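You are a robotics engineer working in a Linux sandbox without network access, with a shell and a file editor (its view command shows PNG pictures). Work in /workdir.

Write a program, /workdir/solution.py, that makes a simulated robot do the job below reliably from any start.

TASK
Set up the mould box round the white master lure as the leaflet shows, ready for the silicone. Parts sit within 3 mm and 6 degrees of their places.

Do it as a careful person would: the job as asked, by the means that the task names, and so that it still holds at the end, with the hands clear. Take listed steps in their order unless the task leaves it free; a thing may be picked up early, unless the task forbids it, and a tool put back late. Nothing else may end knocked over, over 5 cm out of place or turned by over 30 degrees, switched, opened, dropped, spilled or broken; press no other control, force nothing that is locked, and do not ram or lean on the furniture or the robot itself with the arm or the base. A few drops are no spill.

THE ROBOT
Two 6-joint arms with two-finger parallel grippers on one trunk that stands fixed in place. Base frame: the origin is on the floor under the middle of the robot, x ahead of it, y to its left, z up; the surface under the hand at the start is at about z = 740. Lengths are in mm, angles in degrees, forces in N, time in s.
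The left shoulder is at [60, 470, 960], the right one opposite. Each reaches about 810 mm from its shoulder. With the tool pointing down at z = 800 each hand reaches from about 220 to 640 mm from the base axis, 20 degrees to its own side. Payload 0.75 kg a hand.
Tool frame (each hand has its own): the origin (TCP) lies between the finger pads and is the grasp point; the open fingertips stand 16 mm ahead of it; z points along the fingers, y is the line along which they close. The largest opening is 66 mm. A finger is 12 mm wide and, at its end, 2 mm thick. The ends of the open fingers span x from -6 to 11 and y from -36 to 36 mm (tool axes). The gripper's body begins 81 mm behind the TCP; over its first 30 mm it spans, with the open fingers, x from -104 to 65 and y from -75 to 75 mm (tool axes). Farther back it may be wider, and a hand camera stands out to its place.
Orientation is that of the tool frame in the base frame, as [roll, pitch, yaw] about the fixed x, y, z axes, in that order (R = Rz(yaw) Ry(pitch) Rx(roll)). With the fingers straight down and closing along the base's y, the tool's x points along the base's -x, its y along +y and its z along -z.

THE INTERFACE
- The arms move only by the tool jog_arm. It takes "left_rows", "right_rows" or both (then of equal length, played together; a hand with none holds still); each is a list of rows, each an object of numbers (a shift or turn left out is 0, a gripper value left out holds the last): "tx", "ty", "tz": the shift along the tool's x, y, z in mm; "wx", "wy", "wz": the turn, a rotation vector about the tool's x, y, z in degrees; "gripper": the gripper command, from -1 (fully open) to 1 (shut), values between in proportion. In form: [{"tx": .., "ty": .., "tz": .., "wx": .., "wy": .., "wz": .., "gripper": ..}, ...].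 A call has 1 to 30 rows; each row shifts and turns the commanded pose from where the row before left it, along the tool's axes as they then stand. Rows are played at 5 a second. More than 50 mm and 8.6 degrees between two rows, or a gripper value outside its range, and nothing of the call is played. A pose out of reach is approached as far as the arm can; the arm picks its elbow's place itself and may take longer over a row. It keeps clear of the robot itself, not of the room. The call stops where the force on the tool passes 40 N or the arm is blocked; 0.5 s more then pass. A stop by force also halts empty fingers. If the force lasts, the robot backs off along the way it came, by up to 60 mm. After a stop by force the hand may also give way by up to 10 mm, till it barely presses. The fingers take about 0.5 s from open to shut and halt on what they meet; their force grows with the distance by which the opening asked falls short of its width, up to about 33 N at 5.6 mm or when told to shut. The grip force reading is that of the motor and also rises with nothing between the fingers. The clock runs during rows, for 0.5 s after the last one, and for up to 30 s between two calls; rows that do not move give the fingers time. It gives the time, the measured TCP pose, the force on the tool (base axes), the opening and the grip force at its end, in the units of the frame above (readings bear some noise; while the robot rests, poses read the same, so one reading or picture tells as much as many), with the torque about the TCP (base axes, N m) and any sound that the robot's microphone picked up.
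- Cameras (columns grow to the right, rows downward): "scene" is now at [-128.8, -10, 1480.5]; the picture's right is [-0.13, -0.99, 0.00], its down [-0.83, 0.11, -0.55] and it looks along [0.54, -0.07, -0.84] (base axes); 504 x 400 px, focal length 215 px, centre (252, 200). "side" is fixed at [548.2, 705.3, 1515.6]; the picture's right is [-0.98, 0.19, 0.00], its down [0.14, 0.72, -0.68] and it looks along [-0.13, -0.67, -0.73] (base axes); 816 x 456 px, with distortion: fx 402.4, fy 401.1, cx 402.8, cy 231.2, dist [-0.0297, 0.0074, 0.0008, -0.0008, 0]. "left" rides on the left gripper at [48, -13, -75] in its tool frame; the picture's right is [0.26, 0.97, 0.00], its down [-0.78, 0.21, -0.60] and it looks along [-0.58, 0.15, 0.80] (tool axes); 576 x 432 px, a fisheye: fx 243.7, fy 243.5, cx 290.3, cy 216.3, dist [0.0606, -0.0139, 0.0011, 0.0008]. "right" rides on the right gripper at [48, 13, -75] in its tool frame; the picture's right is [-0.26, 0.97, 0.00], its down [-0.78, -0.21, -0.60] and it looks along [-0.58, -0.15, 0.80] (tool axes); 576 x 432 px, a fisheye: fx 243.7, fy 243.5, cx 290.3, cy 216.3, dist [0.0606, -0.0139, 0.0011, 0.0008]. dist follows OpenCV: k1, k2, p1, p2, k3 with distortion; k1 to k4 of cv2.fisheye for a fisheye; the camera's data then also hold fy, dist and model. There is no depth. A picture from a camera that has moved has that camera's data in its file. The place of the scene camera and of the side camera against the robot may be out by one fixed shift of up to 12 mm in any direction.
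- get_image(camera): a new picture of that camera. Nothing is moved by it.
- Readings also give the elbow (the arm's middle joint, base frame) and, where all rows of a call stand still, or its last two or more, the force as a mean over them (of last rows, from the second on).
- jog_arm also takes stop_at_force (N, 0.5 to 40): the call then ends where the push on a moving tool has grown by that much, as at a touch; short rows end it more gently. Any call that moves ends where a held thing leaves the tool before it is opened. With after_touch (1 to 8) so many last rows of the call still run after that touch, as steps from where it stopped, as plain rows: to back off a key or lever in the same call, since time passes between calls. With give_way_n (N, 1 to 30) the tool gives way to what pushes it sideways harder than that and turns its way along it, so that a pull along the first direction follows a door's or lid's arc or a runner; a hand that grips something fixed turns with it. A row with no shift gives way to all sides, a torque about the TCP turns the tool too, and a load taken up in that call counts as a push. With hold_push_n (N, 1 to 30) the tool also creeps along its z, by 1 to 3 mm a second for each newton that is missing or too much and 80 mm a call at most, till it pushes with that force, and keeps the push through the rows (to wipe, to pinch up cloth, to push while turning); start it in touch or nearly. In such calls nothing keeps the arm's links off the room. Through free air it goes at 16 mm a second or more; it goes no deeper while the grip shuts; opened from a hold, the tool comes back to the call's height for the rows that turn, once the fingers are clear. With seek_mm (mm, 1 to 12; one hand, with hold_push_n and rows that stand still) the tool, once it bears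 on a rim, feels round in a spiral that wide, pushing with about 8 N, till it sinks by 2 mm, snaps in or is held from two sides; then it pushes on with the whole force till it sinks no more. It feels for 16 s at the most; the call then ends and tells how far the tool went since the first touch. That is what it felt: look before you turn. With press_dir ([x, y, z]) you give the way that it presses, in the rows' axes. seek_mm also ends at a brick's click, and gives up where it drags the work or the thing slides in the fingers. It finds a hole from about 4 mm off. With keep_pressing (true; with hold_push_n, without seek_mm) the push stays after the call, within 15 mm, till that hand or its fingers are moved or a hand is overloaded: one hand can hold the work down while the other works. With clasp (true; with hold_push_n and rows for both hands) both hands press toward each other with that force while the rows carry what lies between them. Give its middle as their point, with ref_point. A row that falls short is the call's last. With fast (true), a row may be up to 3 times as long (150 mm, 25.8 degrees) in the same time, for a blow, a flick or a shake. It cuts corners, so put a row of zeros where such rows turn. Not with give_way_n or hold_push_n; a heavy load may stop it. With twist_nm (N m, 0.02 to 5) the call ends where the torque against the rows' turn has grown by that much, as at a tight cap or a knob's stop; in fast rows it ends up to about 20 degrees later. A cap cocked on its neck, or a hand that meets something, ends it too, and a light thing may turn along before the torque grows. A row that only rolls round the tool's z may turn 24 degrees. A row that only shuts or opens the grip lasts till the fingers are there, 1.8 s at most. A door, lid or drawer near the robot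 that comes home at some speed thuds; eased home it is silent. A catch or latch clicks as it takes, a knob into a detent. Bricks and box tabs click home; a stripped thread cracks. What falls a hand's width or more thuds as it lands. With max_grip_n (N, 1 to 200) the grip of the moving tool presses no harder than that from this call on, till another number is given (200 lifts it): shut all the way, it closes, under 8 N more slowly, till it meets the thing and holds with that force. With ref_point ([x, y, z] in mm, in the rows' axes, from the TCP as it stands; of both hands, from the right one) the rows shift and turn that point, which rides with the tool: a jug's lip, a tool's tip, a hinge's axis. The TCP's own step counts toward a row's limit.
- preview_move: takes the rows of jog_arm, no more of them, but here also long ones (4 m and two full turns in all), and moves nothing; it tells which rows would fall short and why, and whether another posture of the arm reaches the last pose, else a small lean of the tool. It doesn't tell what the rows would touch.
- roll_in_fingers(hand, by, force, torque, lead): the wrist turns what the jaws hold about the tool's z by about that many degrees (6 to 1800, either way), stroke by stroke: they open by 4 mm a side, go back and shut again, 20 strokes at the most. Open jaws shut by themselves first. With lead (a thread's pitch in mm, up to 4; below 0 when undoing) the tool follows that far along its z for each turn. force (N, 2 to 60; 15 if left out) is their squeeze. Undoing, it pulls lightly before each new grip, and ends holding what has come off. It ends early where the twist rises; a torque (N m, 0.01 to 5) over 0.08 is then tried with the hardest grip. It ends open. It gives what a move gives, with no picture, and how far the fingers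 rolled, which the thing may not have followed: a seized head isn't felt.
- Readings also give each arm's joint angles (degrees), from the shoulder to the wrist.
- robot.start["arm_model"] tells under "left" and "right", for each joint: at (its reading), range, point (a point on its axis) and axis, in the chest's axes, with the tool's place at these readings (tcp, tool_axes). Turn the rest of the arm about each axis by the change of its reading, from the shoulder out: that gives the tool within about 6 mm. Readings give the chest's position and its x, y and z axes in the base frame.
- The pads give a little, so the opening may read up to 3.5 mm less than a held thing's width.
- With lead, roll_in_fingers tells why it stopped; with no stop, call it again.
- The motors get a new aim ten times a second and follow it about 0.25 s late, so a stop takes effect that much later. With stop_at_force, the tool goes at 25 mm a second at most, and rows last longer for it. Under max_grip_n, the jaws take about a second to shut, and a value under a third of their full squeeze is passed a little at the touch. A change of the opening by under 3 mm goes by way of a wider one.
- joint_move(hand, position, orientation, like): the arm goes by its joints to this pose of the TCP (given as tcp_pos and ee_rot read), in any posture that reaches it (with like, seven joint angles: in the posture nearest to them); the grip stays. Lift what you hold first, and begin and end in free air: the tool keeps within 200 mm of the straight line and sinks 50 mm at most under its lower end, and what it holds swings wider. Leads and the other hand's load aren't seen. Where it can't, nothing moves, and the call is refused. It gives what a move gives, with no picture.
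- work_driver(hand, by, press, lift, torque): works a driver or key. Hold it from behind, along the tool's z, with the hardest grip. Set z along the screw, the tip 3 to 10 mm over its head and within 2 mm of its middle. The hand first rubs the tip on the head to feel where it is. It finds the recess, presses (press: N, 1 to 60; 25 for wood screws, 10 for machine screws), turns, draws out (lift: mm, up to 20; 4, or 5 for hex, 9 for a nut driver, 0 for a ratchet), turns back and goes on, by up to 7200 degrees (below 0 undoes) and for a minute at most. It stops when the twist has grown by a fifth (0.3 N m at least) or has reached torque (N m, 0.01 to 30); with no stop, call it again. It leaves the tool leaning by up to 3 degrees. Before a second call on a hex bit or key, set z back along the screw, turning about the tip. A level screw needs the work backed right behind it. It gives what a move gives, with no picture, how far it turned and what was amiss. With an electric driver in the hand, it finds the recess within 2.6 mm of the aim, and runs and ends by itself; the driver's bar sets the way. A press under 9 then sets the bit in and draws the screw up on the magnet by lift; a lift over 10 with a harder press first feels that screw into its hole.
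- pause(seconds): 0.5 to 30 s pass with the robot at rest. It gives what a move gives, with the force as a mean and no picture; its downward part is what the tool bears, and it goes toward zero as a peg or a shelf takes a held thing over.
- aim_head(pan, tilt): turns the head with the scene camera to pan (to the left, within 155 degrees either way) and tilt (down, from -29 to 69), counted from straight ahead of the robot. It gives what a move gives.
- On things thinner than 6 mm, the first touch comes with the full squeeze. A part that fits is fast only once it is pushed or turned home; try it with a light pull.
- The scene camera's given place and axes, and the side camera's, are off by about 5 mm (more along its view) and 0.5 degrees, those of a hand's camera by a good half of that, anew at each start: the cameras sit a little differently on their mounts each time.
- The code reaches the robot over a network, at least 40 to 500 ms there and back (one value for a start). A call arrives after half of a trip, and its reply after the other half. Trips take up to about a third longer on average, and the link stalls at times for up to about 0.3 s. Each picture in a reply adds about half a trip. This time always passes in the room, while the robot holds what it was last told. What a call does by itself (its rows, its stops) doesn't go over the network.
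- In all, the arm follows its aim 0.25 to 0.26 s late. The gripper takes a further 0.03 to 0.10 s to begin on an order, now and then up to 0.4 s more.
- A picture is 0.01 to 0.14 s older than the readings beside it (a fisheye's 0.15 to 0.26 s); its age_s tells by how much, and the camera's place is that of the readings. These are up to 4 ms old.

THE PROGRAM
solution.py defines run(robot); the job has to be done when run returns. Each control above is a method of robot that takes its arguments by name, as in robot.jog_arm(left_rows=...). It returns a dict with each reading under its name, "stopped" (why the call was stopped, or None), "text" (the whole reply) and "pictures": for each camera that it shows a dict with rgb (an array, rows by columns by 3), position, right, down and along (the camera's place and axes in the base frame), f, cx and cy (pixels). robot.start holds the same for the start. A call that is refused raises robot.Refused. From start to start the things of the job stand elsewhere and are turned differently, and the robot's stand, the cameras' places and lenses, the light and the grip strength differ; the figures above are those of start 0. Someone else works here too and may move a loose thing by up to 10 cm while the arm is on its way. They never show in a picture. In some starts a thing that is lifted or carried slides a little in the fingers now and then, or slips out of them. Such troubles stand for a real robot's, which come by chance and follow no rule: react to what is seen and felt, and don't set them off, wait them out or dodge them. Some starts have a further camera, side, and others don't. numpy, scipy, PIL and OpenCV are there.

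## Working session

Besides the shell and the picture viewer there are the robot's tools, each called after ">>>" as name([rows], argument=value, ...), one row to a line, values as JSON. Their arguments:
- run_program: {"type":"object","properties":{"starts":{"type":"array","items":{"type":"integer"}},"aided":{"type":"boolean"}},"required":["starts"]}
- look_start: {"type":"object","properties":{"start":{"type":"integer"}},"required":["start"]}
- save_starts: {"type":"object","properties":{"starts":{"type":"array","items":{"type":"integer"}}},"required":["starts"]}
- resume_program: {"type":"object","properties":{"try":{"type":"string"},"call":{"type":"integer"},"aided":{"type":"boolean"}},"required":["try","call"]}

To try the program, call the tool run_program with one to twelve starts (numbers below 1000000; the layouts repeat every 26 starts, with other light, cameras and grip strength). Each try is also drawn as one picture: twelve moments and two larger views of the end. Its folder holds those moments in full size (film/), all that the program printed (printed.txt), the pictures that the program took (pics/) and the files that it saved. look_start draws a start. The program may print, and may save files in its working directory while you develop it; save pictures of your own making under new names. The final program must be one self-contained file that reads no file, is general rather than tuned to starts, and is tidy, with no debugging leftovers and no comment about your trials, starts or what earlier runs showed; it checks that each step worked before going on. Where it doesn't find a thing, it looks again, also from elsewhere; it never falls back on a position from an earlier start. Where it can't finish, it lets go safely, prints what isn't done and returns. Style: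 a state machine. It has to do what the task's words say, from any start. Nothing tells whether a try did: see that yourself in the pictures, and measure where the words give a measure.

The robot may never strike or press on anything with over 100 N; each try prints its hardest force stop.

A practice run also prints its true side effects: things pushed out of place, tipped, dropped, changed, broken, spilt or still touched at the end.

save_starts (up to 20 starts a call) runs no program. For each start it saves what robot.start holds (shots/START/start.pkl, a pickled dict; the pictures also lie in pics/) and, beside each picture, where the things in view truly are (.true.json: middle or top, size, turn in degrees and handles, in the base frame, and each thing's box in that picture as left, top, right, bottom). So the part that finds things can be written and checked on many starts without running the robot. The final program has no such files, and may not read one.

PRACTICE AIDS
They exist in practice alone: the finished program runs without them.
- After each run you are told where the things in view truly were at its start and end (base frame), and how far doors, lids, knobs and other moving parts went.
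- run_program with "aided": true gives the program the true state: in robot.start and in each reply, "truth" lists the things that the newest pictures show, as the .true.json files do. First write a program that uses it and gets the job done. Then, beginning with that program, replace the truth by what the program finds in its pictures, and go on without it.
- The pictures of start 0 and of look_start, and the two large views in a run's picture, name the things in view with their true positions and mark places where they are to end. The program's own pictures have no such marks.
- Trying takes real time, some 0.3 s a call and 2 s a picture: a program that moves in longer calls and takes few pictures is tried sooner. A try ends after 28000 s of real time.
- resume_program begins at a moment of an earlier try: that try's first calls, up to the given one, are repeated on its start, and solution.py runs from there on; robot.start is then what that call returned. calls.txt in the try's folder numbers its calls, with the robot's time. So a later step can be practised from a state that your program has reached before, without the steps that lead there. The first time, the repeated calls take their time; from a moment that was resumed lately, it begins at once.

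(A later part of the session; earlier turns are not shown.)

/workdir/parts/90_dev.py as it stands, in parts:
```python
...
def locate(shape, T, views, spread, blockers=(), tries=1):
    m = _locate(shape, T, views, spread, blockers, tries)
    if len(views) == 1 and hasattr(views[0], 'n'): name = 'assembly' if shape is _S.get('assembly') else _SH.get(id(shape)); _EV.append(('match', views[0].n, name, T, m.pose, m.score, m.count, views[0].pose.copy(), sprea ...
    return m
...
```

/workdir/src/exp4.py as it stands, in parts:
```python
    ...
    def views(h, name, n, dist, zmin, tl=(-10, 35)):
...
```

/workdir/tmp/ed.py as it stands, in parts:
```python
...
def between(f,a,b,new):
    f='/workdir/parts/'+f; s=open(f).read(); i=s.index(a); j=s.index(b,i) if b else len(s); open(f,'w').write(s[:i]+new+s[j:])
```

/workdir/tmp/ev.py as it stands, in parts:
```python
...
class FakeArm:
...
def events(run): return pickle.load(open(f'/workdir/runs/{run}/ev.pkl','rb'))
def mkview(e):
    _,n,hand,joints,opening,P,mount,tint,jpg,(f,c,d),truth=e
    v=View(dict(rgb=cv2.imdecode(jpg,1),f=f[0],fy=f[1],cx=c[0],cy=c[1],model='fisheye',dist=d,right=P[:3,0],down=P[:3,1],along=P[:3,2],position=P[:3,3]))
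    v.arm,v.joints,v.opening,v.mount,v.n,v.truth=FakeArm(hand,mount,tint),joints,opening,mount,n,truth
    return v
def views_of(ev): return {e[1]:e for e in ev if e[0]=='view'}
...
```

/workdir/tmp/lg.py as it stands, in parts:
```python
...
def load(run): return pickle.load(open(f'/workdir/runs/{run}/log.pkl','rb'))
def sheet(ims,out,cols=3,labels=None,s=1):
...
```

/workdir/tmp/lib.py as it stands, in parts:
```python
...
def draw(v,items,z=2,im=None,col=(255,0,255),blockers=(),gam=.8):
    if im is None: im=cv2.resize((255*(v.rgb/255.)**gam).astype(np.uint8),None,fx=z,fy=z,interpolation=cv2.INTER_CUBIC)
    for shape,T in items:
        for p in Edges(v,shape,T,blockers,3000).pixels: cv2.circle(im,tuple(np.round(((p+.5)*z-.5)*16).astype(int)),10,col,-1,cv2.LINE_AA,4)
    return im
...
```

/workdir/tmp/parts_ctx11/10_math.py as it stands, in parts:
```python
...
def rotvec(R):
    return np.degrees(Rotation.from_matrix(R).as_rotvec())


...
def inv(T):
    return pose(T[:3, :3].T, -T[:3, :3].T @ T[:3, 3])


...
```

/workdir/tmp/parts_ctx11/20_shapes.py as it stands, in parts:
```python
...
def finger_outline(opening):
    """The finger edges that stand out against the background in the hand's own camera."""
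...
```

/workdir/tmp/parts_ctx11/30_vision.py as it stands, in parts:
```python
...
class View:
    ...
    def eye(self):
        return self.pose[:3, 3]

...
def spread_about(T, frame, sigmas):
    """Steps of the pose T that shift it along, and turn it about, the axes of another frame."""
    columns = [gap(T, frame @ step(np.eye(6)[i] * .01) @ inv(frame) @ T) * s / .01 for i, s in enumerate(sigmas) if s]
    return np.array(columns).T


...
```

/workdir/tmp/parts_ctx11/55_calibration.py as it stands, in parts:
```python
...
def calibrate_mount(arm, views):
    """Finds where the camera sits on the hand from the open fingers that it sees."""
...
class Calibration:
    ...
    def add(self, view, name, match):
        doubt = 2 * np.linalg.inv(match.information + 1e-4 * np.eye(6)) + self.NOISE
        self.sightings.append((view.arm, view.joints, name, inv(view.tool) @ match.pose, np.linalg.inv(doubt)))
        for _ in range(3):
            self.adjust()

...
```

```bash
cd /workdir && cat tmp/ev.py tmp/lib.py; grep -n "finger_outline" -A22 parts/20_shapes.py | head -80; cat parts/20_shapes.py | sed -n 1,110p
```

```text
"""usage: ev.py RUN p1 p2 ... [z=zoom r=radius]  -> tmp/a.png : logged views with the fits drawn"""
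import sys; sys.path.insert(0,'/workdir/tmp')
from lib import *
class FakeArm:
    def __init__(s,hand,mount,tint): s.hand,s.mount,s.tint=hand,mount,tint
    def place_view(s,v): return v
SH={n:k.shape for n,k in KINDS.items()}|LANDMARKS|{'room':ROOM,'leaflet':LEAFLET,'assembly':PLATE}
def events(run): return pickle.load(open(f'/workdir/runs/{run}/ev.pkl','rb'))
def mkview(e):
    _,n,hand,joints,opening,P,mount,tint,jpg,(f,c,d),truth=e
    v=View(dict(rgb=cv2.imdecode(jpg,1),f=f[0],fy=f[1],cx=c[0],cy=c[1],model='fisheye',dist=d,right=P[:3,0],down=P[:3,1],along=P[:3,2],position=P[:3,3]))
    v.arm,v.joints,v.opening,v.mount,v.n,v.truth=FakeArm(hand,mount,tint),joints,opening,mount,n,truth
    return v
def views_of(ev): return {e[1]:e for e in ev if e[0]=='view'}
def show(spec,out='/workdir/tmp/a.png',r=None,cols=3,plain=False,size=480):
    ims,labs=[],[]
    for run,ns in spec:
        ev=events(run); V=views_of(ev)
        for n in ns:
            if n not in V: continue
            v=mkview(V[n]); last={}
            for e in ev:
                if e[0]=='match' and e[1]==n and e[2]: last[e[2]]=e
            items=[] if plain else [(SH[k],v.pose@inv(e[7])@e[4]) for k,e in last.items()]
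            if r: ims.append(zoom(v,items,apply(v.tool,TIP),r,size))
            else:
                im=None
                for i,it in enumerate(items): im=draw(v,[it],1,im,[(255,0,255),(0,255,255),(0,255,0),(255,255,0)][i%4])
                ims.append(im if im is not None else draw(v,[],1))
            labs.append(f'{run} p{n} {v.arm.hand} '+' '.join('%s %.2f/%d'%(k,e[5],e[6]) for k,e in last.items()))
    sheet(ims,out,cols,labs)
if __name__=='__main__':
    spec,kw=[],{}
    for a in sys.argv[1:]:
        if '=' in a: k,x=a.split('='); kw[k]=eval(x)
        elif 'start' in a: spec.append((a,[]))
        else: spec[-1][1].append(int(a))
    show(spec,**kw)
import glob,os,sys,pickle,time
sys.path.insert(0,'/workdir/tmp')
for _f in sorted(glob.glob('/workdir/parts/[0-8]*.py')): exec(compile(open(_f).read(),_f,'exec'))
from lg import load,sheet
np.set_printoptions(suppress=True,linewidth=200,precision=2)
def reading(r,h): return pose(Rotation.from_euler('xyz', r[h + '_ee_rot'], degrees=True).as_matrix(), r[h + '_tcp_pos'])
def draw(v,items,z=2,im=None,col=(255,0,255),blockers=(),gam=.8):
    if im is None: im=cv2.resize((255*(v.rgb/255.)**gam).astype(np.uint8),None,fx=z,fy=z,interpolation=cv2.INTER_CUBIC)
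    for shape,T in items:
        for p in Edges(v,shape,T,blockers,3000).pixels: cv2.circle(im,tuple(np.round(((p+.5)*z-.5)*16).astype(int)),10,col,-1,cv2.LINE_AA,4)
    return im
def crop(im,uv,r,z):
    M=np.array([[z,0,(r-uv[0])*z],[0,z,(r-uv[1])*z]],float); return cv2.warpAffine(im,M,(int(2*r*z),int(2*r*z)),flags=cv2.INTER_CUBIC)
def zoom(v,items,at,r,size=340,blockers=(),gam=.8):
    uv=v.project(np.array(at,float)); z=size/2/r; im=crop((255*(v.rgb/255.)**gam).astype(np.uint8),uv,r,z)
    for k,(shape,T) in enumerate(items):
        for p in Edges(v,shape,T,blockers,3000).pixels: cv2.circle(im,tuple(np.round((p-uv+r)*z*16).astype(int)),10,[(255,0,255),(0,255,255),(0,255,0),(255,255,0)][k%4],-1,cv2.LINE_AA,4)
    return im
148:def finger_outline(opening):
149-    """The finger edges that stand out against the background in the hand's own camera."""
150-    lines = []
151-    for side in (1, -1):
152-        edges = [((-2.94, .52, 10.5), (-24.7, 6.48, -51.5)), ((9.83, 1.55, 12.5), (16.85, 16.64, -22.5))]
153-        lines += [crease(*((np.array(e) + (0, opening / 2, 0)) * (1, side, 1)), X, X, 1.5) for e in edges]
154-    return Shape([block((0, 1), (0, 1), (90, 91))], lines)
155-
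156-
# ---------------------------------------------------------------- shapes

class Solid:
    """A convex piece of a shape."""

    def __init__(self, points):
        hull = ConvexHull(np.asarray(points, float))
        self.planes = np.unique(hull.equations.round(4), axis=0)
        self.points = hull.points[hull.vertices]
        self.middle = (self.points.min(0) + self.points.max(0)) / 2
        self.radius = norm(self.points - self.middle, axis=1).max()

    def distance(self, points):
        return (points @ self.planes[:, :3].T + self.planes[:, 3]).max(-1)

    def hides(self, eye, points, grow=0.):
        """Which of the points lie behind this solid as seen from the eye."""
        hidden = np.zeros(len(points), bool)
        near = norm(np.cross(unit(points - eye), self.middle - eye), axis=1) < self.radius + 3 * abs(grow)
        if near.any():
            a = self.planes[:, :3] @ eye + self.planes[:, 3] - grow
            b = points[near] @ self.planes[:, :3].T + self.planes[:, 3] - grow
            t = a / (a - b + 1e-12)
            enter = np.where(a > 0, np.where(b < 0, t, 9), 0).max(1)
            hidden[near] = enter < np.where((a <= 0) & (b > 0), t, 1).min(1)
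        return hidden


def block(xs, ys, zs):
    return Solid(list(itertools.product(xs, ys, zs)))


def rectangle(x, y, at=(0, 0)):
    return np.array([(x, -y), (x, y), (-x, y), (-x, -y)], float) + at


def circle(radius, at=(0, 0), count=16):
    a = np.arange(count) * 2 * np.pi / count
    return radius * np.c_[np.cos(a), np.sin(a)] + at


def crease(a, b, face, other, spacing=2.5):
    """Samples along an edge: point, direction and the normals of the faces that meet there."""
    a, b = np.asarray(a, float), np.asarray(b, float)
    count = max(1, int(round(norm(b - a) / spacing)))
    along = (np.arange(count)[:, None] + .5) / count
    return np.hstack([a + along * (b - a), np.tile(np.r_[unit(b - a), face, other], (count, 1))])


def rim(outline, z, face=Z, spacing=2.5):
    """The creases round an anticlockwise outline; a clockwise one is the rim of a hole."""
    ends = np.c_[outline, np.full(len(outline), z)]
    return np.vstack([crease(a, b, face, unit(np.cross(b - a, Z)), spacing) for a, b in zip(ends, np.roll(ends, -1, 0))])


def prism(outline, low, high, spacing=2.5, upright_spacing=2.5):
    outline = np.asarray(outline, float)
    sides = unit(np.cross(np.c_[np.roll(outline, -1, 0) - outline, np.zeros(len(outline))], Z))
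    upright = [crease((*p, low), (*p, high), a, b, upright_spacing)
               for p, a, b in zip(outline, sides, np.roll(sides, 1, 0)) if np.cross(b, a)[2] > .5]
    return np.vstack([rim(outline, high, Z, spacing), rim(outline, low, -Z, spacing), *upright])


def rounded(creases, by):
    """The creases drawn in as far as rounded edges seem to be."""
    face, other = creases[:, 6:9], creases[:, 9:]
    return np.hstack([creases[:, :3] - by * (face + other) / (1 + (face * other).sum(1, keepdims=True)), creases[:, 3:]])


def apply_to_creases(T, creases):
    return np.hstack([apply(T, creases[:, :3]), (creases[:, 3:].reshape(-1, 3) @ T[:3, :3].T).reshape(-1, 9)])


def polyhedron(points, spacing=1.5):
    """The creases of the convex body round the points."""
    hull = ConvexHull(points)
    faces = hull.equations[:, :3]
    return np.vstack([crease(*hull.points[np.delete(hull.simplices[i], k)], faces[i], faces[j], spacing)
                      for i, around in enumerate(hull.neighbors) for k, j in enumerate(around)
                      if i < j and faces[i] @ faces[j] < .9999])


def skin_of(rings):
    """Pairs of neighbouring points, each with its normal, on the smooth body through a stack of closed rings."""
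    normals = unit(np.cross(np.roll(rings, -1, 1) - np.roll(rings, 1, 1), np.gradient(rings, axis=0)))
    grid = np.dstack([rings, normals])
    return np.vstack([np.dstack([grid, np.roll(grid, 1, 1)]).reshape(-1, 12),
                      np.dstack([grid[1:, ::4], grid[:-1, ::4]]).reshape(-1, 12)])


class Shape:
    """What a thing looks like and the room it takes: creases, a smooth skin, convex solids and a berth to be left round them."""

    def __init__(self, solids, creases=(), skin=(), berth=0.):
        self.solids, self.berth = solids, berth
        self.creases = np.vstack([np.zeros((0, 12)), *creases])
        self.skin = np.vstack([np.zeros((0, 12)), *skin])
        self.corners = np.vstack([s.points for s in solids])
        self.radius = norm(self.corners, axis=1).max()

    def hides(self, eye, points, grow=0.):
        return np.any([s.hides(eye, points, grow) for s in self.solids], 0)

    def outline(self, eye):
        """Points and directions of the edges seen from the eye, and which of them border the background."""
        c = self.creases
        sight = unit(eye - c[:, :3])
        front = np.c_[(sight * c[:, 6:9]).sum(1), (sight * c[:, 9:]).sum(1)]
        sharp = (c[:, 6:9] * c[:, 9:]).sum(1) < .6
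        seen = (front.max(1) > .02) & (sharp | (front.min(1) < 0) | (c[:, 6:9] == c[:, 9:]).all(1))
```

```bash
cd /workdir && cat > tmp/m2.py <<'E'
from ev import *
out=[]
for d in sorted(glob.glob('/workdir/runs/0*/ev.pkl')):
    run=d.split('/')[-2]
    if run<'015': continue
    V=views_of(events(run))
    if len(V)<13: continue
    for hand,ns in (('left',range(1,7)),('right',range(7,13))):
        last=[e for e in V.values() if e[2]==hand][-1]
        out.append((run,hand,V[ns[0]][6],last[6],[V[n][:10]+(None,) for n in ns]))
pickle.dump(out,open('/workdir/tmp/mounts.pkl','wb'))
for run,hand,told,cal,_ in out: print(run,hand,cal[:3,3]-told[:3,3],rotvec(cal[:3,:3]@told[:3,:3].T))
E
python3 tmp/m2.py
```

```text
015_start1 left [0.68 2.01 2.06] [-0.33 -0.27  0.19]
015_start1 right [ 4.22 -0.72 -2.76] [ 0.02 -0.18  0.23]
015_start11 left [ 4.29  0.69 -4.17] [-0.06 -0.11 -0.29]
015_start11 right [-0.09 -1.48 -1.68] [0.05 0.1  0.14]
015_start13 left [-0.27 -2.51 -0.81] [-0.04  0.06 -0.47]
015_start13 right [-0.92 -0.16  2.14] [ 0.04 -0.1   0.2 ]
015_start16 left [-2.45 -0.73 -0.4 ] [-0.17 -0.2  -0.41]
015_start16 right [-3.3   1.12  2.83] [ 0.07 -0.22  0.02]
015_start17 left [0.94 0.22 0.22] [-0.12 -0.   -0.31]
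015_start17 right [-1.93 -0.67  2.39] [ 0.   -0.07  0.06]
015_start18 left [ 2.47  0.83 -4.3 ] [ 0.   -0.07 -0.11]
015_start18 right [-2.82 -0.1  -0.87] [-0.01 -0.23  0.55]
015_start22 left [-4.48  0.8   3.45] [ 0.04 -0.17 -0.18]
015_start22 right [ 2.55  2.75 -0.49] [-0.12  0.    0.21]
015_start24 left [-1.41  2.34  0.52] [-0.1  -0.04 -0.12]
015_start24 right [-2.6  -1.38  2.68] [-0.1  -0.05  0.12]
017_start11 left [ 4.29  0.68 -4.16] [-0.06 -0.11 -0.29]
017_start11 right [-0.09 -1.49 -1.68] [0.05 0.1  0.14]
017_start16 left [-2.46 -0.74 -0.4 ] [-0.17 -0.18 -0.42]
017_start16 right [-3.3   1.12  2.83] [ 0.07 -0.22  0.01]
017_start17 left [0.94 0.21 0.21] [-0.12 -0.   -0.31]
017_start17 right [-1.92 -0.67  2.4 ] [-0.   -0.08  0.06]
017_start22 left [-4.48  0.79  3.46] [ 0.04 -0.17 -0.18]
017_start22 right [ 2.55  2.75 -0.5 ] [-0.12  0.    0.22]
017_start24 left [-1.41  2.34  0.53] [-0.09 -0.05 -0.12]
017_start24 right [-2.6  -1.38  2.69] [-0.1  -0.05  0.11]
017_start3 left [-0.53 -0.95  2.34] [-0.34 -0.14 -0.12]
017_start3 right [-0.05 -1.34 -3.27] [-0.18 -0.07  0.33]
017_start6 left [ 2.29 -1.33 -0.45] [ 0.05 -0.06 -0.37]
017_start6 right [ 2.44 -0.56  2.2 ] [ 0.01 -0.2   0.43]
017_start9 left [-1.37 -0.42  0.93] [-0.2  -0.21 -0.2 ]
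017_start9 right [ 3.88 -0.08 -4.22] [ 0.19 -0.16  0.18]
018_start11 left [ 4.29  0.69 -4.18] [-0.06 -0.11 -0.28]
018_start11 right [-0.08 -1.48 -1.68] [0.05 0.1  0.14]
018_start16 left [-2.46 -0.75 -0.4 ] [-0.17 -0.19 -0.42]
018_start16 right [-3.3   1.12  2.83] [ 0.07 -0.22  0.01]
018_start18 left [ 2.46  0.82 -4.31] [-0.   -0.06 -0.11]
018_start18 right [-2.83 -0.1  -0.86] [-0.01 -0.23  0.55]
018_start22 left [-4.49  0.79  3.45] [ 0.04 -0.16 -0.18]
018_start22 right [ 2.55  2.75 -0.49] [-0.12 -0.    0.21]
018_start24 left [-1.41  2.34  0.53] [-0.1  -0.05 -0.12]
018_start24 right [-2.6  -1.39  2.68] [-0.1  -0.04  0.11]
018_start3 left [-0.53 -0.94  2.33] [-0.34 -0.14 -0.12]
018_start3 right [-0.05 -1.34 -3.28] [-0.18 -0.07  0.33]
018_start44 left [-0.2  -0.82 -0.43] [-0.16 -0.07 -0.25]
018_start44 right [-0.37  1.48  1.88] [ 0.28 -0.14 -0.14]
018_start6 left [ 2.29 -1.32 -0.44] [ 0.06 -0.06 -0.36]
018_start6 right [ 2.43 -0.56  2.18] [ 0.   -0.19  0.43]
019_start15 left [-2.42  2.31 -0.27] [ 0.04 -0.16 -0.27]
019_start15 right [ 7.33  0.58 -2.38] [-0.3  -0.26  0.24]
019_start19 left [ 3.35 -0.87 -0.93] [ 0.04 -0.13 -0.27]
019_start19 right [0.41 1.49 3.36] [ 0.02 -0.28 -0.15]
019_start37 left [ 2.16 -0.71 -2.41] [-0.26  0.01 -0.31]
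019_start37 right [-2.33  3.14 -1.92] [ 0.11 -0.04 -0.03]
019_start42 left [ 1.2  -4.59 -2.76] [-0.01 -0.29 -0.19]
019_start42 right [ 5.17  0.97 -5.9 ] [ 0.14 -0.25  0.27]
019_start48 left [ 1.41  0.64 -0.94] [-0.16  0.11 -0.16]
019_start48 right [-0.84  1.35 -0.34] [0.13 0.12 0.05]
019_start50 left [ 3.32  0.63 -2.92] [-0.06  0.11 -0.34]
019_start50 right [ 3.52  2.23 -3.07] [ 0.04 -0.32  0.  ]
019_start7 left [ 2.37 -0.92 -2.14] [-0.18 -0.32 -0.37]
019_start7 right [ 0.77  1.55 -1.53] [-0.15  0.1   0.35]
019_start70 left [-1.52  1.15  1.29] [ 0.04 -0.09 -0.68]
019_start70 right [ 0.24 -0.06 -1.26] [-0.08 -0.17  0.21]
020_start26 left [-0.51  1.59 -4.48] [-0.14 -0.25 -0.25]
020_start26 right [-1.    2.52  2.53] [ 0.28 -0.18  0.  ]
020_start27 left [-0.58  0.04  1.52] [-0.03 -0.05 -0.27]
020_start27 right [ 2.06  1.17 -0.44] [-0.03 -0.18 -0.09]
020_start28 left [-0.29 -0.35 -1.54] [ 0.   -0.18 -0.42]
020_start28 right [-1.98 -2.8   1.92] [-0.19  0.02 -0.09]
020_start30 left [-1.43 -1.99 -1.21] [-0.1  -0.14 -0.13]
020_start30 right [1.22 0.39 1.64] [-0.12 -0.25  0.03]
020_start31 left [-1.21 -0.26  4.43] [ 0.11 -0.18 -0.47]
020_start31 right [-4.06 -2.    6.75] [ 0.1  -0.23  0.09]
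020_start34 left [-1.96 -0.67  1.79] [ 0.27 -0.27 -0.39]
020_start34 right [-1.2   0.31  0.36] [0.11 0.17 0.04]
020_start35 left [ 2.82 -0.33 -4.09] [-0.03  0.15 -0.4 ]
020_start35 right [ 1.74 -0.25 -3.66] [-0.26 -0.35  0.39]
020_start63 left [ 1.96  0.09 -2.48] [-0.02 -0.04 -0.44]
020_start63 right [-2.08 -0.15 -2.71] [ 0.11 -0.08 -0.05]
021_start21 left [-0.55  0.72  3.  ] [-0.18  0.17  0.05]
021_start21 right [-0.91  1.37  3.08] [-0.13 -0.2   0.4 ]
021_start23 left [-0.32  2.36  2.24] [-0.36  0.01 -0.07]
021_start23 right [-1.6  -0.31  4.1 ] [-0.1  -0.2   0.39]
021_start25 left [ 0.02  1.12 -0.02] [ 0.08 -0.26 -0.45]
021_start25 right [ 4.26  4.3  -4.82] [-0.04  0.03  0.11]
021_start53 left [-0.46 -2.42  0.54] [ 0.02 -0.05 -0.38]
021_start53 right [ 0.58 -0.6   0.33] [-0.14 -0.16 -0.81]
021_start56 left [-1.28  1.38  0.65] [ 0.04 -0.03 -0.45]
021_start56 right [0.56 0.41 0.24] [-0.11  0.07  0.13]
021_start60 left [ 3.04  0.89 -3.18] [ 0.03  0.01 -0.28]
021_start60 right [ 3.37 -1.06 -6.29] [ 0.07 -0.15  0.16]
021_start74 left [ 1.5   0.91 -4.25] [-0.15  0.13 -0.1 ]
021_start74 right [-1.36  4.68  2.74] [ 0.1  -0.17  0.04]
021_start76 left [-5.86  1.77  5.94] [-0.09 -0.05 -0.1 ]
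021_start76 right [-0.99  0.07  0.  ] [0.02 0.16 0.19]
```

```bash
cd /workdir && cat > tmp/m3.py <<'E'
from ev import *
D=pickle.load(open('/workdir/tmp/mounts.pkl','rb'))
ims=[];labs=[]
for run,hand,told,cal,Vs in D:
    if run in sys.argv[1:]:
        vs=[mkview(e) for e in Vs]
        v=vs[0]; v.arm=None; v.pose=cal
        v.rgb=np.median([w.rgb for w in vs],0).astype(np.uint8)
        im=draw(v,[(finger_outline(v.opening),np.eye(4))],2,gam=.6)
        ims.append(im[330:864,100:1100]); labs.append(run+hand)
sheet(ims,'/workdir/tmp/a.png',2,labs)
E
python3 tmp/m3.py 021_start53 021_start74
```

```text
(no output)
```

View /workdir/tmp/a.png

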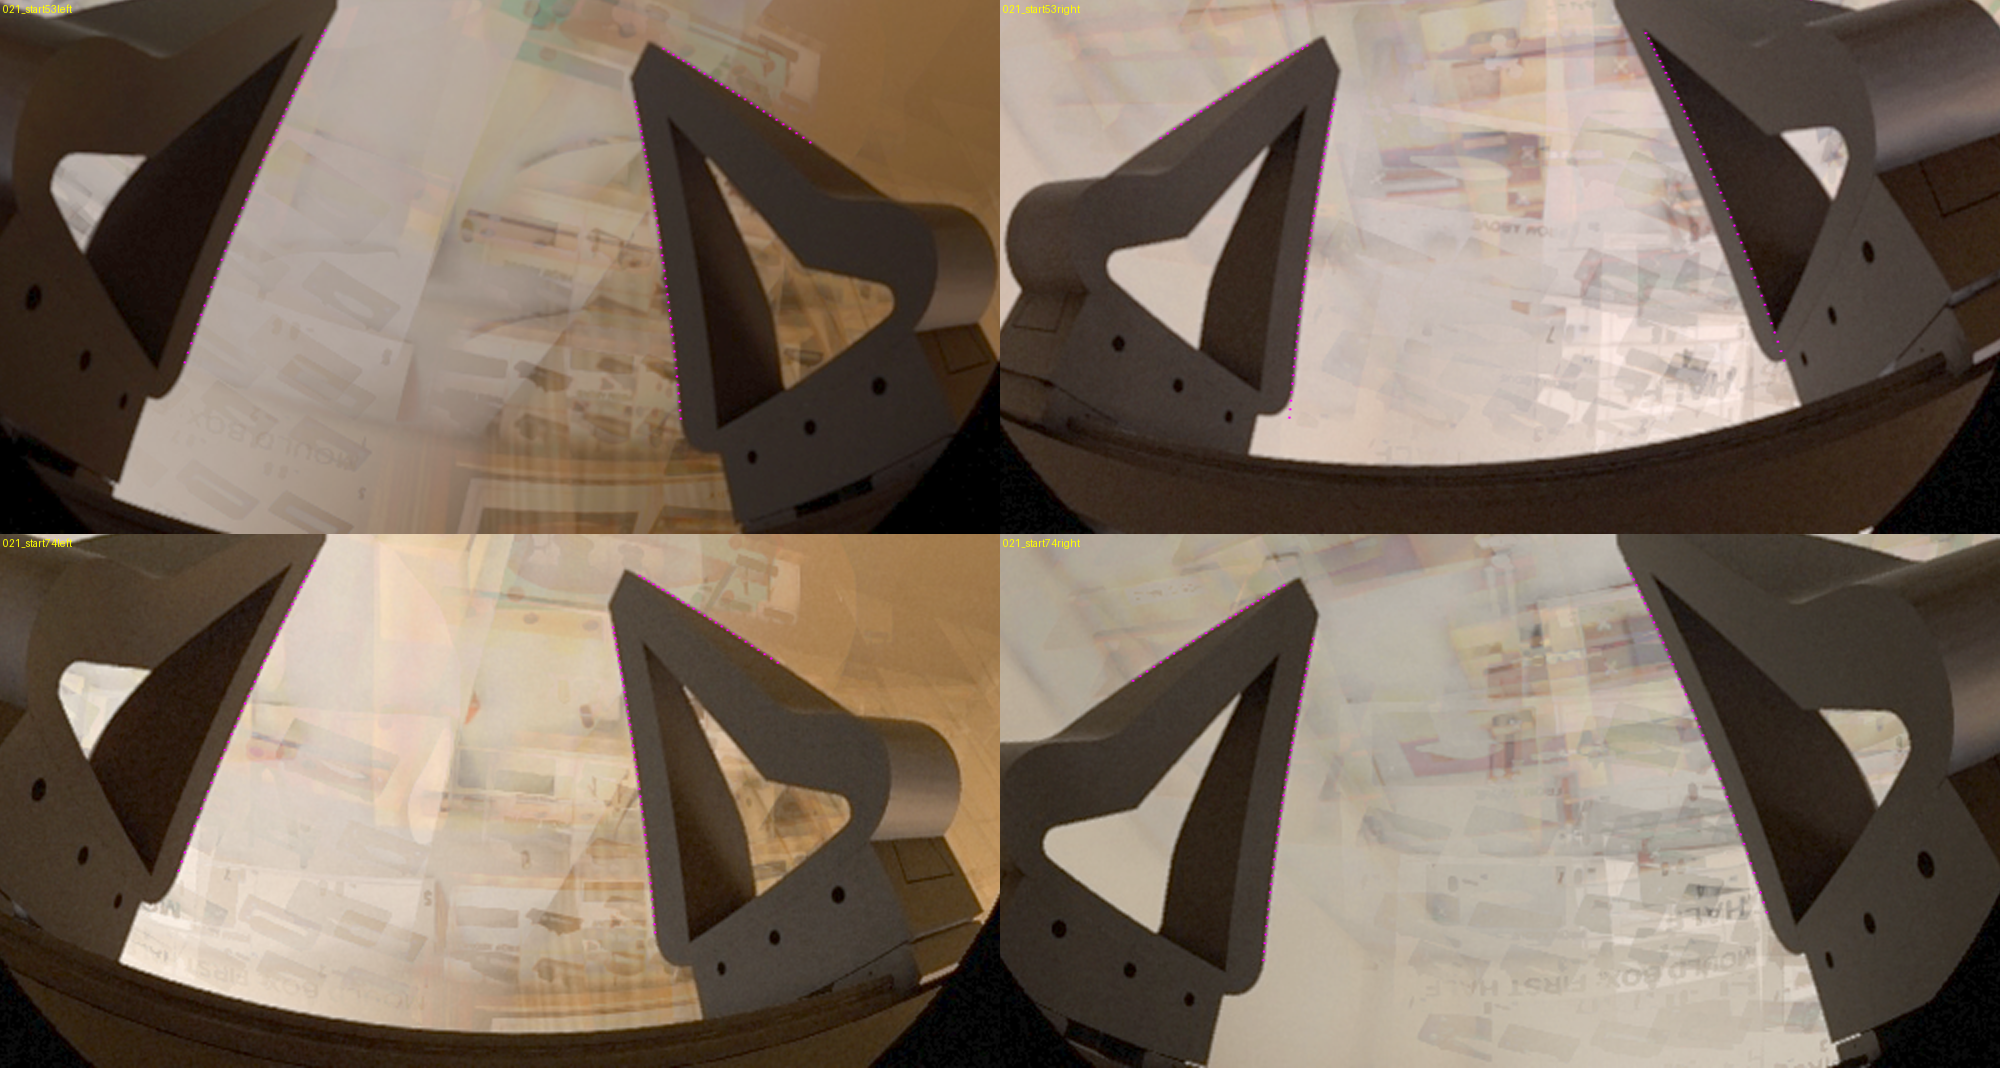

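```bash
cd /workdir/tmp && cp -r ../parts parts_ctx12 && cat > e1.py <<'E'
from ed import *
between('55_calibration.py','def calibrate_mount','class Calibration','''def calibrate_mount(arm, views):
    """Finds where the camera sits on the hand from the open fingers, first in a faint blend that keeps only their outer edges."""
    blend, *fixed = [copy.copy(view) for view in views[:1] + views]
    blend.tone = np.mean([view.tone for view in views], 0) / 4
    for view in (blend, *fixed):
        view.arm, view.pose = None, arm.told_mount
    fingers, spread = finger_outline(blend.opening), spread_about(np.eye(4), arm.told_mount, (2.5, 2.5, 4, .15, .15, .2))
    match = refine(fingers, locate(fingers, np.eye(4), [blend], spread, tries=12).pose, fixed, spread, anchor=np.eye(4))
    if match.score > .6:
        arm.mount = inv(match.pose) @ arm.told_mount


''')
E
cat ed.py; python3 e1.py; sed -n 1,18p ../parts/55_calibration.py
cat > m4.py <<'E'
from ev import *
D=pickle.load(open('/workdir/tmp/mounts.pkl','rb'))
seen=set()
_r=refine
def refine(*a,**k):
    global M; M=_r(*a,**k); return M
import lib; lib.refine=refine
for run,hand,told,cal,Vs in D:
    key=(run[4:],hand)
    if key in seen: continue
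    seen.add(key)
    vs=[mkview(e) for e in Vs]; res=[]; t=time.time()
    for k in range(3):
        a=FakeArm(hand,told,None); a.told_mount=told
        calibrate_mount(a,vs); res.append(np.r_[a.mount[:3,3]-cal[:3,3],M.score])
    res=np.array(res)
    print(run,hand,res[0],'spread %.2f'%np.ptp(res,axis=0).max(),'%.1fs'%((time.time()-t)/3),'  <<<'*int(np.abs(res[:,:3]).max()>.4))
E
python3 m4.py
```

```text
def sub(f,a,b):
    f='/workdir/parts/'+f; s=open(f).read(); assert s.count(a)==1,(f,a,s.count(a)); open(f,'w').write(s.replace(a,b))
def between(f,a,b,new):
    f='/workdir/parts/'+f; s=open(f).read(); i=s.index(a); j=s.index(b,i) if b else len(s); open(f,'w').write(s[:i]+new+s[j:])
# ---------------------------------------------------------------- calibration

def calibrate_mount(arm, views):
    """Finds where the camera sits on the hand from the open fingers, first in a faint blend that keeps only their outer edges."""
    blend, *fixed = [copy.copy(view) for view in views[:1] + views]
    blend.tone = np.mean([view.tone for view in views], 0) / 4
    for view in (blend, *fixed):
        view.arm, view.pose = None, arm.told_mount
    fingers, spread = finger_outline(blend.opening), spread_about(np.eye(4), arm.told_mount, (2.5, 2.5, 4, .15, .15, .2))
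    match = refine(fingers, locate(fingers, np.eye(4), [blend], spread, tries=12).pose, fixed, spread, anchor=np.eye(4))
    if match.score > .6:
        arm.mount = inv(match.pose) @ arm.told_mount


class Calibration:
    """Adjusts the arms' errors and the places of flat landmarks together, to fit all sightings of them."""

    ARM_PRIOR = np.repeat([3, 3, 1.5, .3, .5], 3)
015_start1 left [-0.    0.01 -0.01  0.99] spread 0.00 0.2s 
015_start1 right [-0.01 -0.01 -0.01  0.99] spread 0.00 0.2s 
015_start11 left [ 0.01  0.01 -0.02  0.98] spread 0.00 0.2s 
015_start11 right [-0.   -0.01  0.    0.99] spread 0.00 0.2s 
015_start13 left [ 0.    0.01 -0.01  0.99] spread 0.00 0.2s 
015_start13 right [-0.01 -0.01 -0.    0.99] spread 0.00 0.2s 
015_start16 left [-0.   -0.   -0.    0.98] spread 0.00 0.2s 
015_start16 right [-0.   -0.    0.    0.99] spread 0.00 0.2s 
015_start17 left [ 0.    0.01 -0.01  0.99] spread 0.00 0.2s 
015_start17 right [-0.   -0.01 -0.    0.99] spread 0.00 0.2s 
015_start18 left [ 0.    0.   -0.    0.99] spread 0.00 0.2s 
015_start18 right [-0.   -0.   -0.    0.99] spread 0.00 0.2s 
015_start22 left [ 0.    0.   -0.    0.97] spread 0.00 0.2s 
015_start22 right [-0.   -0.01 -0.    0.98] spread 0.00 0.2s 
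015_start24 left [-0.   -0.   -0.01  0.97] spread 0.00 0.2s 
015_start24 right [-0.   -0.02 -0.    0.98] spread 0.00 0.2s 
017_start3 left [-0.   -0.   -0.    0.97] spread 0.00 0.2s 
017_start3 right [ 0.   -0.01 -0.01  0.99] spread 0.00 0.2s 
017_start6 left [-0.01  0.   -0.01  0.96] spread 0.01 0.2s 
017_start6 right [ 0.   -0.01 -0.01  0.98] spread 0.00 0.2s 
017_start9 left [ 0.   -0.    0.    0.97] spread 0.00 0.2s 
017_start9 right [-0.    0.    0.01  0.98] spread 0.00 0.2s 
018_start44 left [-0.    0.   -0.01  0.98] spread 0.00 0.2s 
018_start44 right [-0.  0.  0.  1.] spread 0.00 0.2s 
019_start15 left [-0.    0.   -0.01  0.99] spread 0.00 0.2s 
019_start15 right [-0.01 -0.01 -0.02  0.98] spread 0.01 0.2s 
019_start19 left [-0.01 -0.   -0.02  0.98] spread 0.00 0.2s 
019_start19 right [-0.    0.01 -0.    0.99] spread 0.00 0.2s 
019_start37 left [ 0.    0.01 -0.02  0.98] spread 0.00 0.2s 
019_start37 right [-0.   -0.01 -0.01  0.99] spread 0.00 0.2s 
019_start42 left [ 0.01  0.01 -0.02  0.99] spread 0.00 0.2s 
019_start42 right [-0.01 -0.01 -0.01  0.99] spread 0.00 0.2s 
019_start48 left [ 0.01  0.01 -0.01  0.97] spread 0.00 0.2s 
019_start48 right [0.   0.   0.01 0.98] spread 0.00 0.2s 
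019_start50 left [-0.    0.   -0.01  0.98] spread 0.00 0.2s 
019_start50 right [ 0.    0.   -0.01  0.99] spread 0.00 0.2s 
019_start7 left [ 0.01  0.01 -0.01  0.98] spread 0.00 0.2s 
019_start7 right [-0.01 -0.01 -0.01  1.  ] spread 0.00 0.2s 
019_start70 left [-0.   -0.   -0.    0.99] spread 0.00 0.2s 
019_start70 right [ 0.   -0.01 -0.    0.99] spread 0.00 0.2s 
020_start26 left [-0.    0.   -0.01  0.99] spread 0.00 0.2s 
020_start26 right [-0.01 -0.01 -0.    0.98] spread 0.00 0.2s 
020_start27 left [ 0.01  0.02 -0.02  0.95] spread 0.00 0.2s 
020_start27 right [-0.  0. -0.  1.] spread 0.00 0.2s 
020_start28 left [ 0.    0.01 -0.01  0.99] spread 0.00 0.2s 
020_start28 right [-0.    0.   -0.    0.99] spread 0.00 0.2s 
020_start30 left [-0.01 -0.   -0.01  0.97] spread 0.00 0.2s 
020_start30 right [0.   0.   0.01 0.99] spread 0.00 0.2s 
020_start31 left [-0.    0.01 -0.01  0.97] spread 0.01 0.2s 
020_start31 right [ 0.   -0.    0.    0.99] spread 0.00 0.2s 
020_start34 left [-0.    0.   -0.01  0.99] spread 0.00 0.2s 
020_start34 right [-0.   -0.   -0.01  1.  ] spread 0.00 0.2s 
020_start35 left [ 0.    0.   -0.01  0.99] spread 0.00 0.2s 
020_start35 right [ 0.01 -0.   -0.    0.99] spread 0.00 0.3s 
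020_start63 left [ 0.    0.01 -0.01  0.98] spread 0.00 0.2s 
020_start63 right [-0.   -0.01 -0.    0.99] spread 0.00 0.2s 
021_start21 left [-0.01 -0.01  0.    0.97] spread 0.00 0.2s 
021_start21 right [-0.01  0.    0.01  0.98] spread 0.00 0.2s 
021_start23 left [ 0.01  0.   -0.01  0.99] spread 0.00 0.2s 
021_start23 right [-0.   -0.    0.    0.99] spread 0.00 0.2s 
021_start25 left [-0.   -0.   -0.    0.98] spread 0.00 0.2s 
021_start25 right [-0.   -0.02 -0.02  0.99] spread 0.00 0.2s 
021_start53 left [-0.    0.01 -0.    0.96] spread 0.00 0.2s 
021_start53 right [ 1.8   4.16 -6.74  0.99] spread 0.00 0.2s   <<<
021_start56 left [ 0.    0.   -0.01  0.98] spread 0.00 0.2s 
021_start56 right [-0.    0.    0.01  0.99] spread 0.00 0.2s 
021_start60 left [ 0.    0.   -0.01  0.99] spread 0.00 0.2s 
021_start60 right [-0.01 -0.01 -0.03  0.99] spread 0.00 0.3s 
021_start74 left [ 0.01 -0.   -0.01  0.98] spread 0.00 0.2s 
021_start74 right [ 0.   -0.01 -0.    0.98] spread 0.00 0.2s 
021_start76 left [ 0.    0.01 -0.01  0.97] spread 0.00 0.2s 
021_start76 right [-0.   -0.    0.01  0.99] spread 0.00 0.2s 
```

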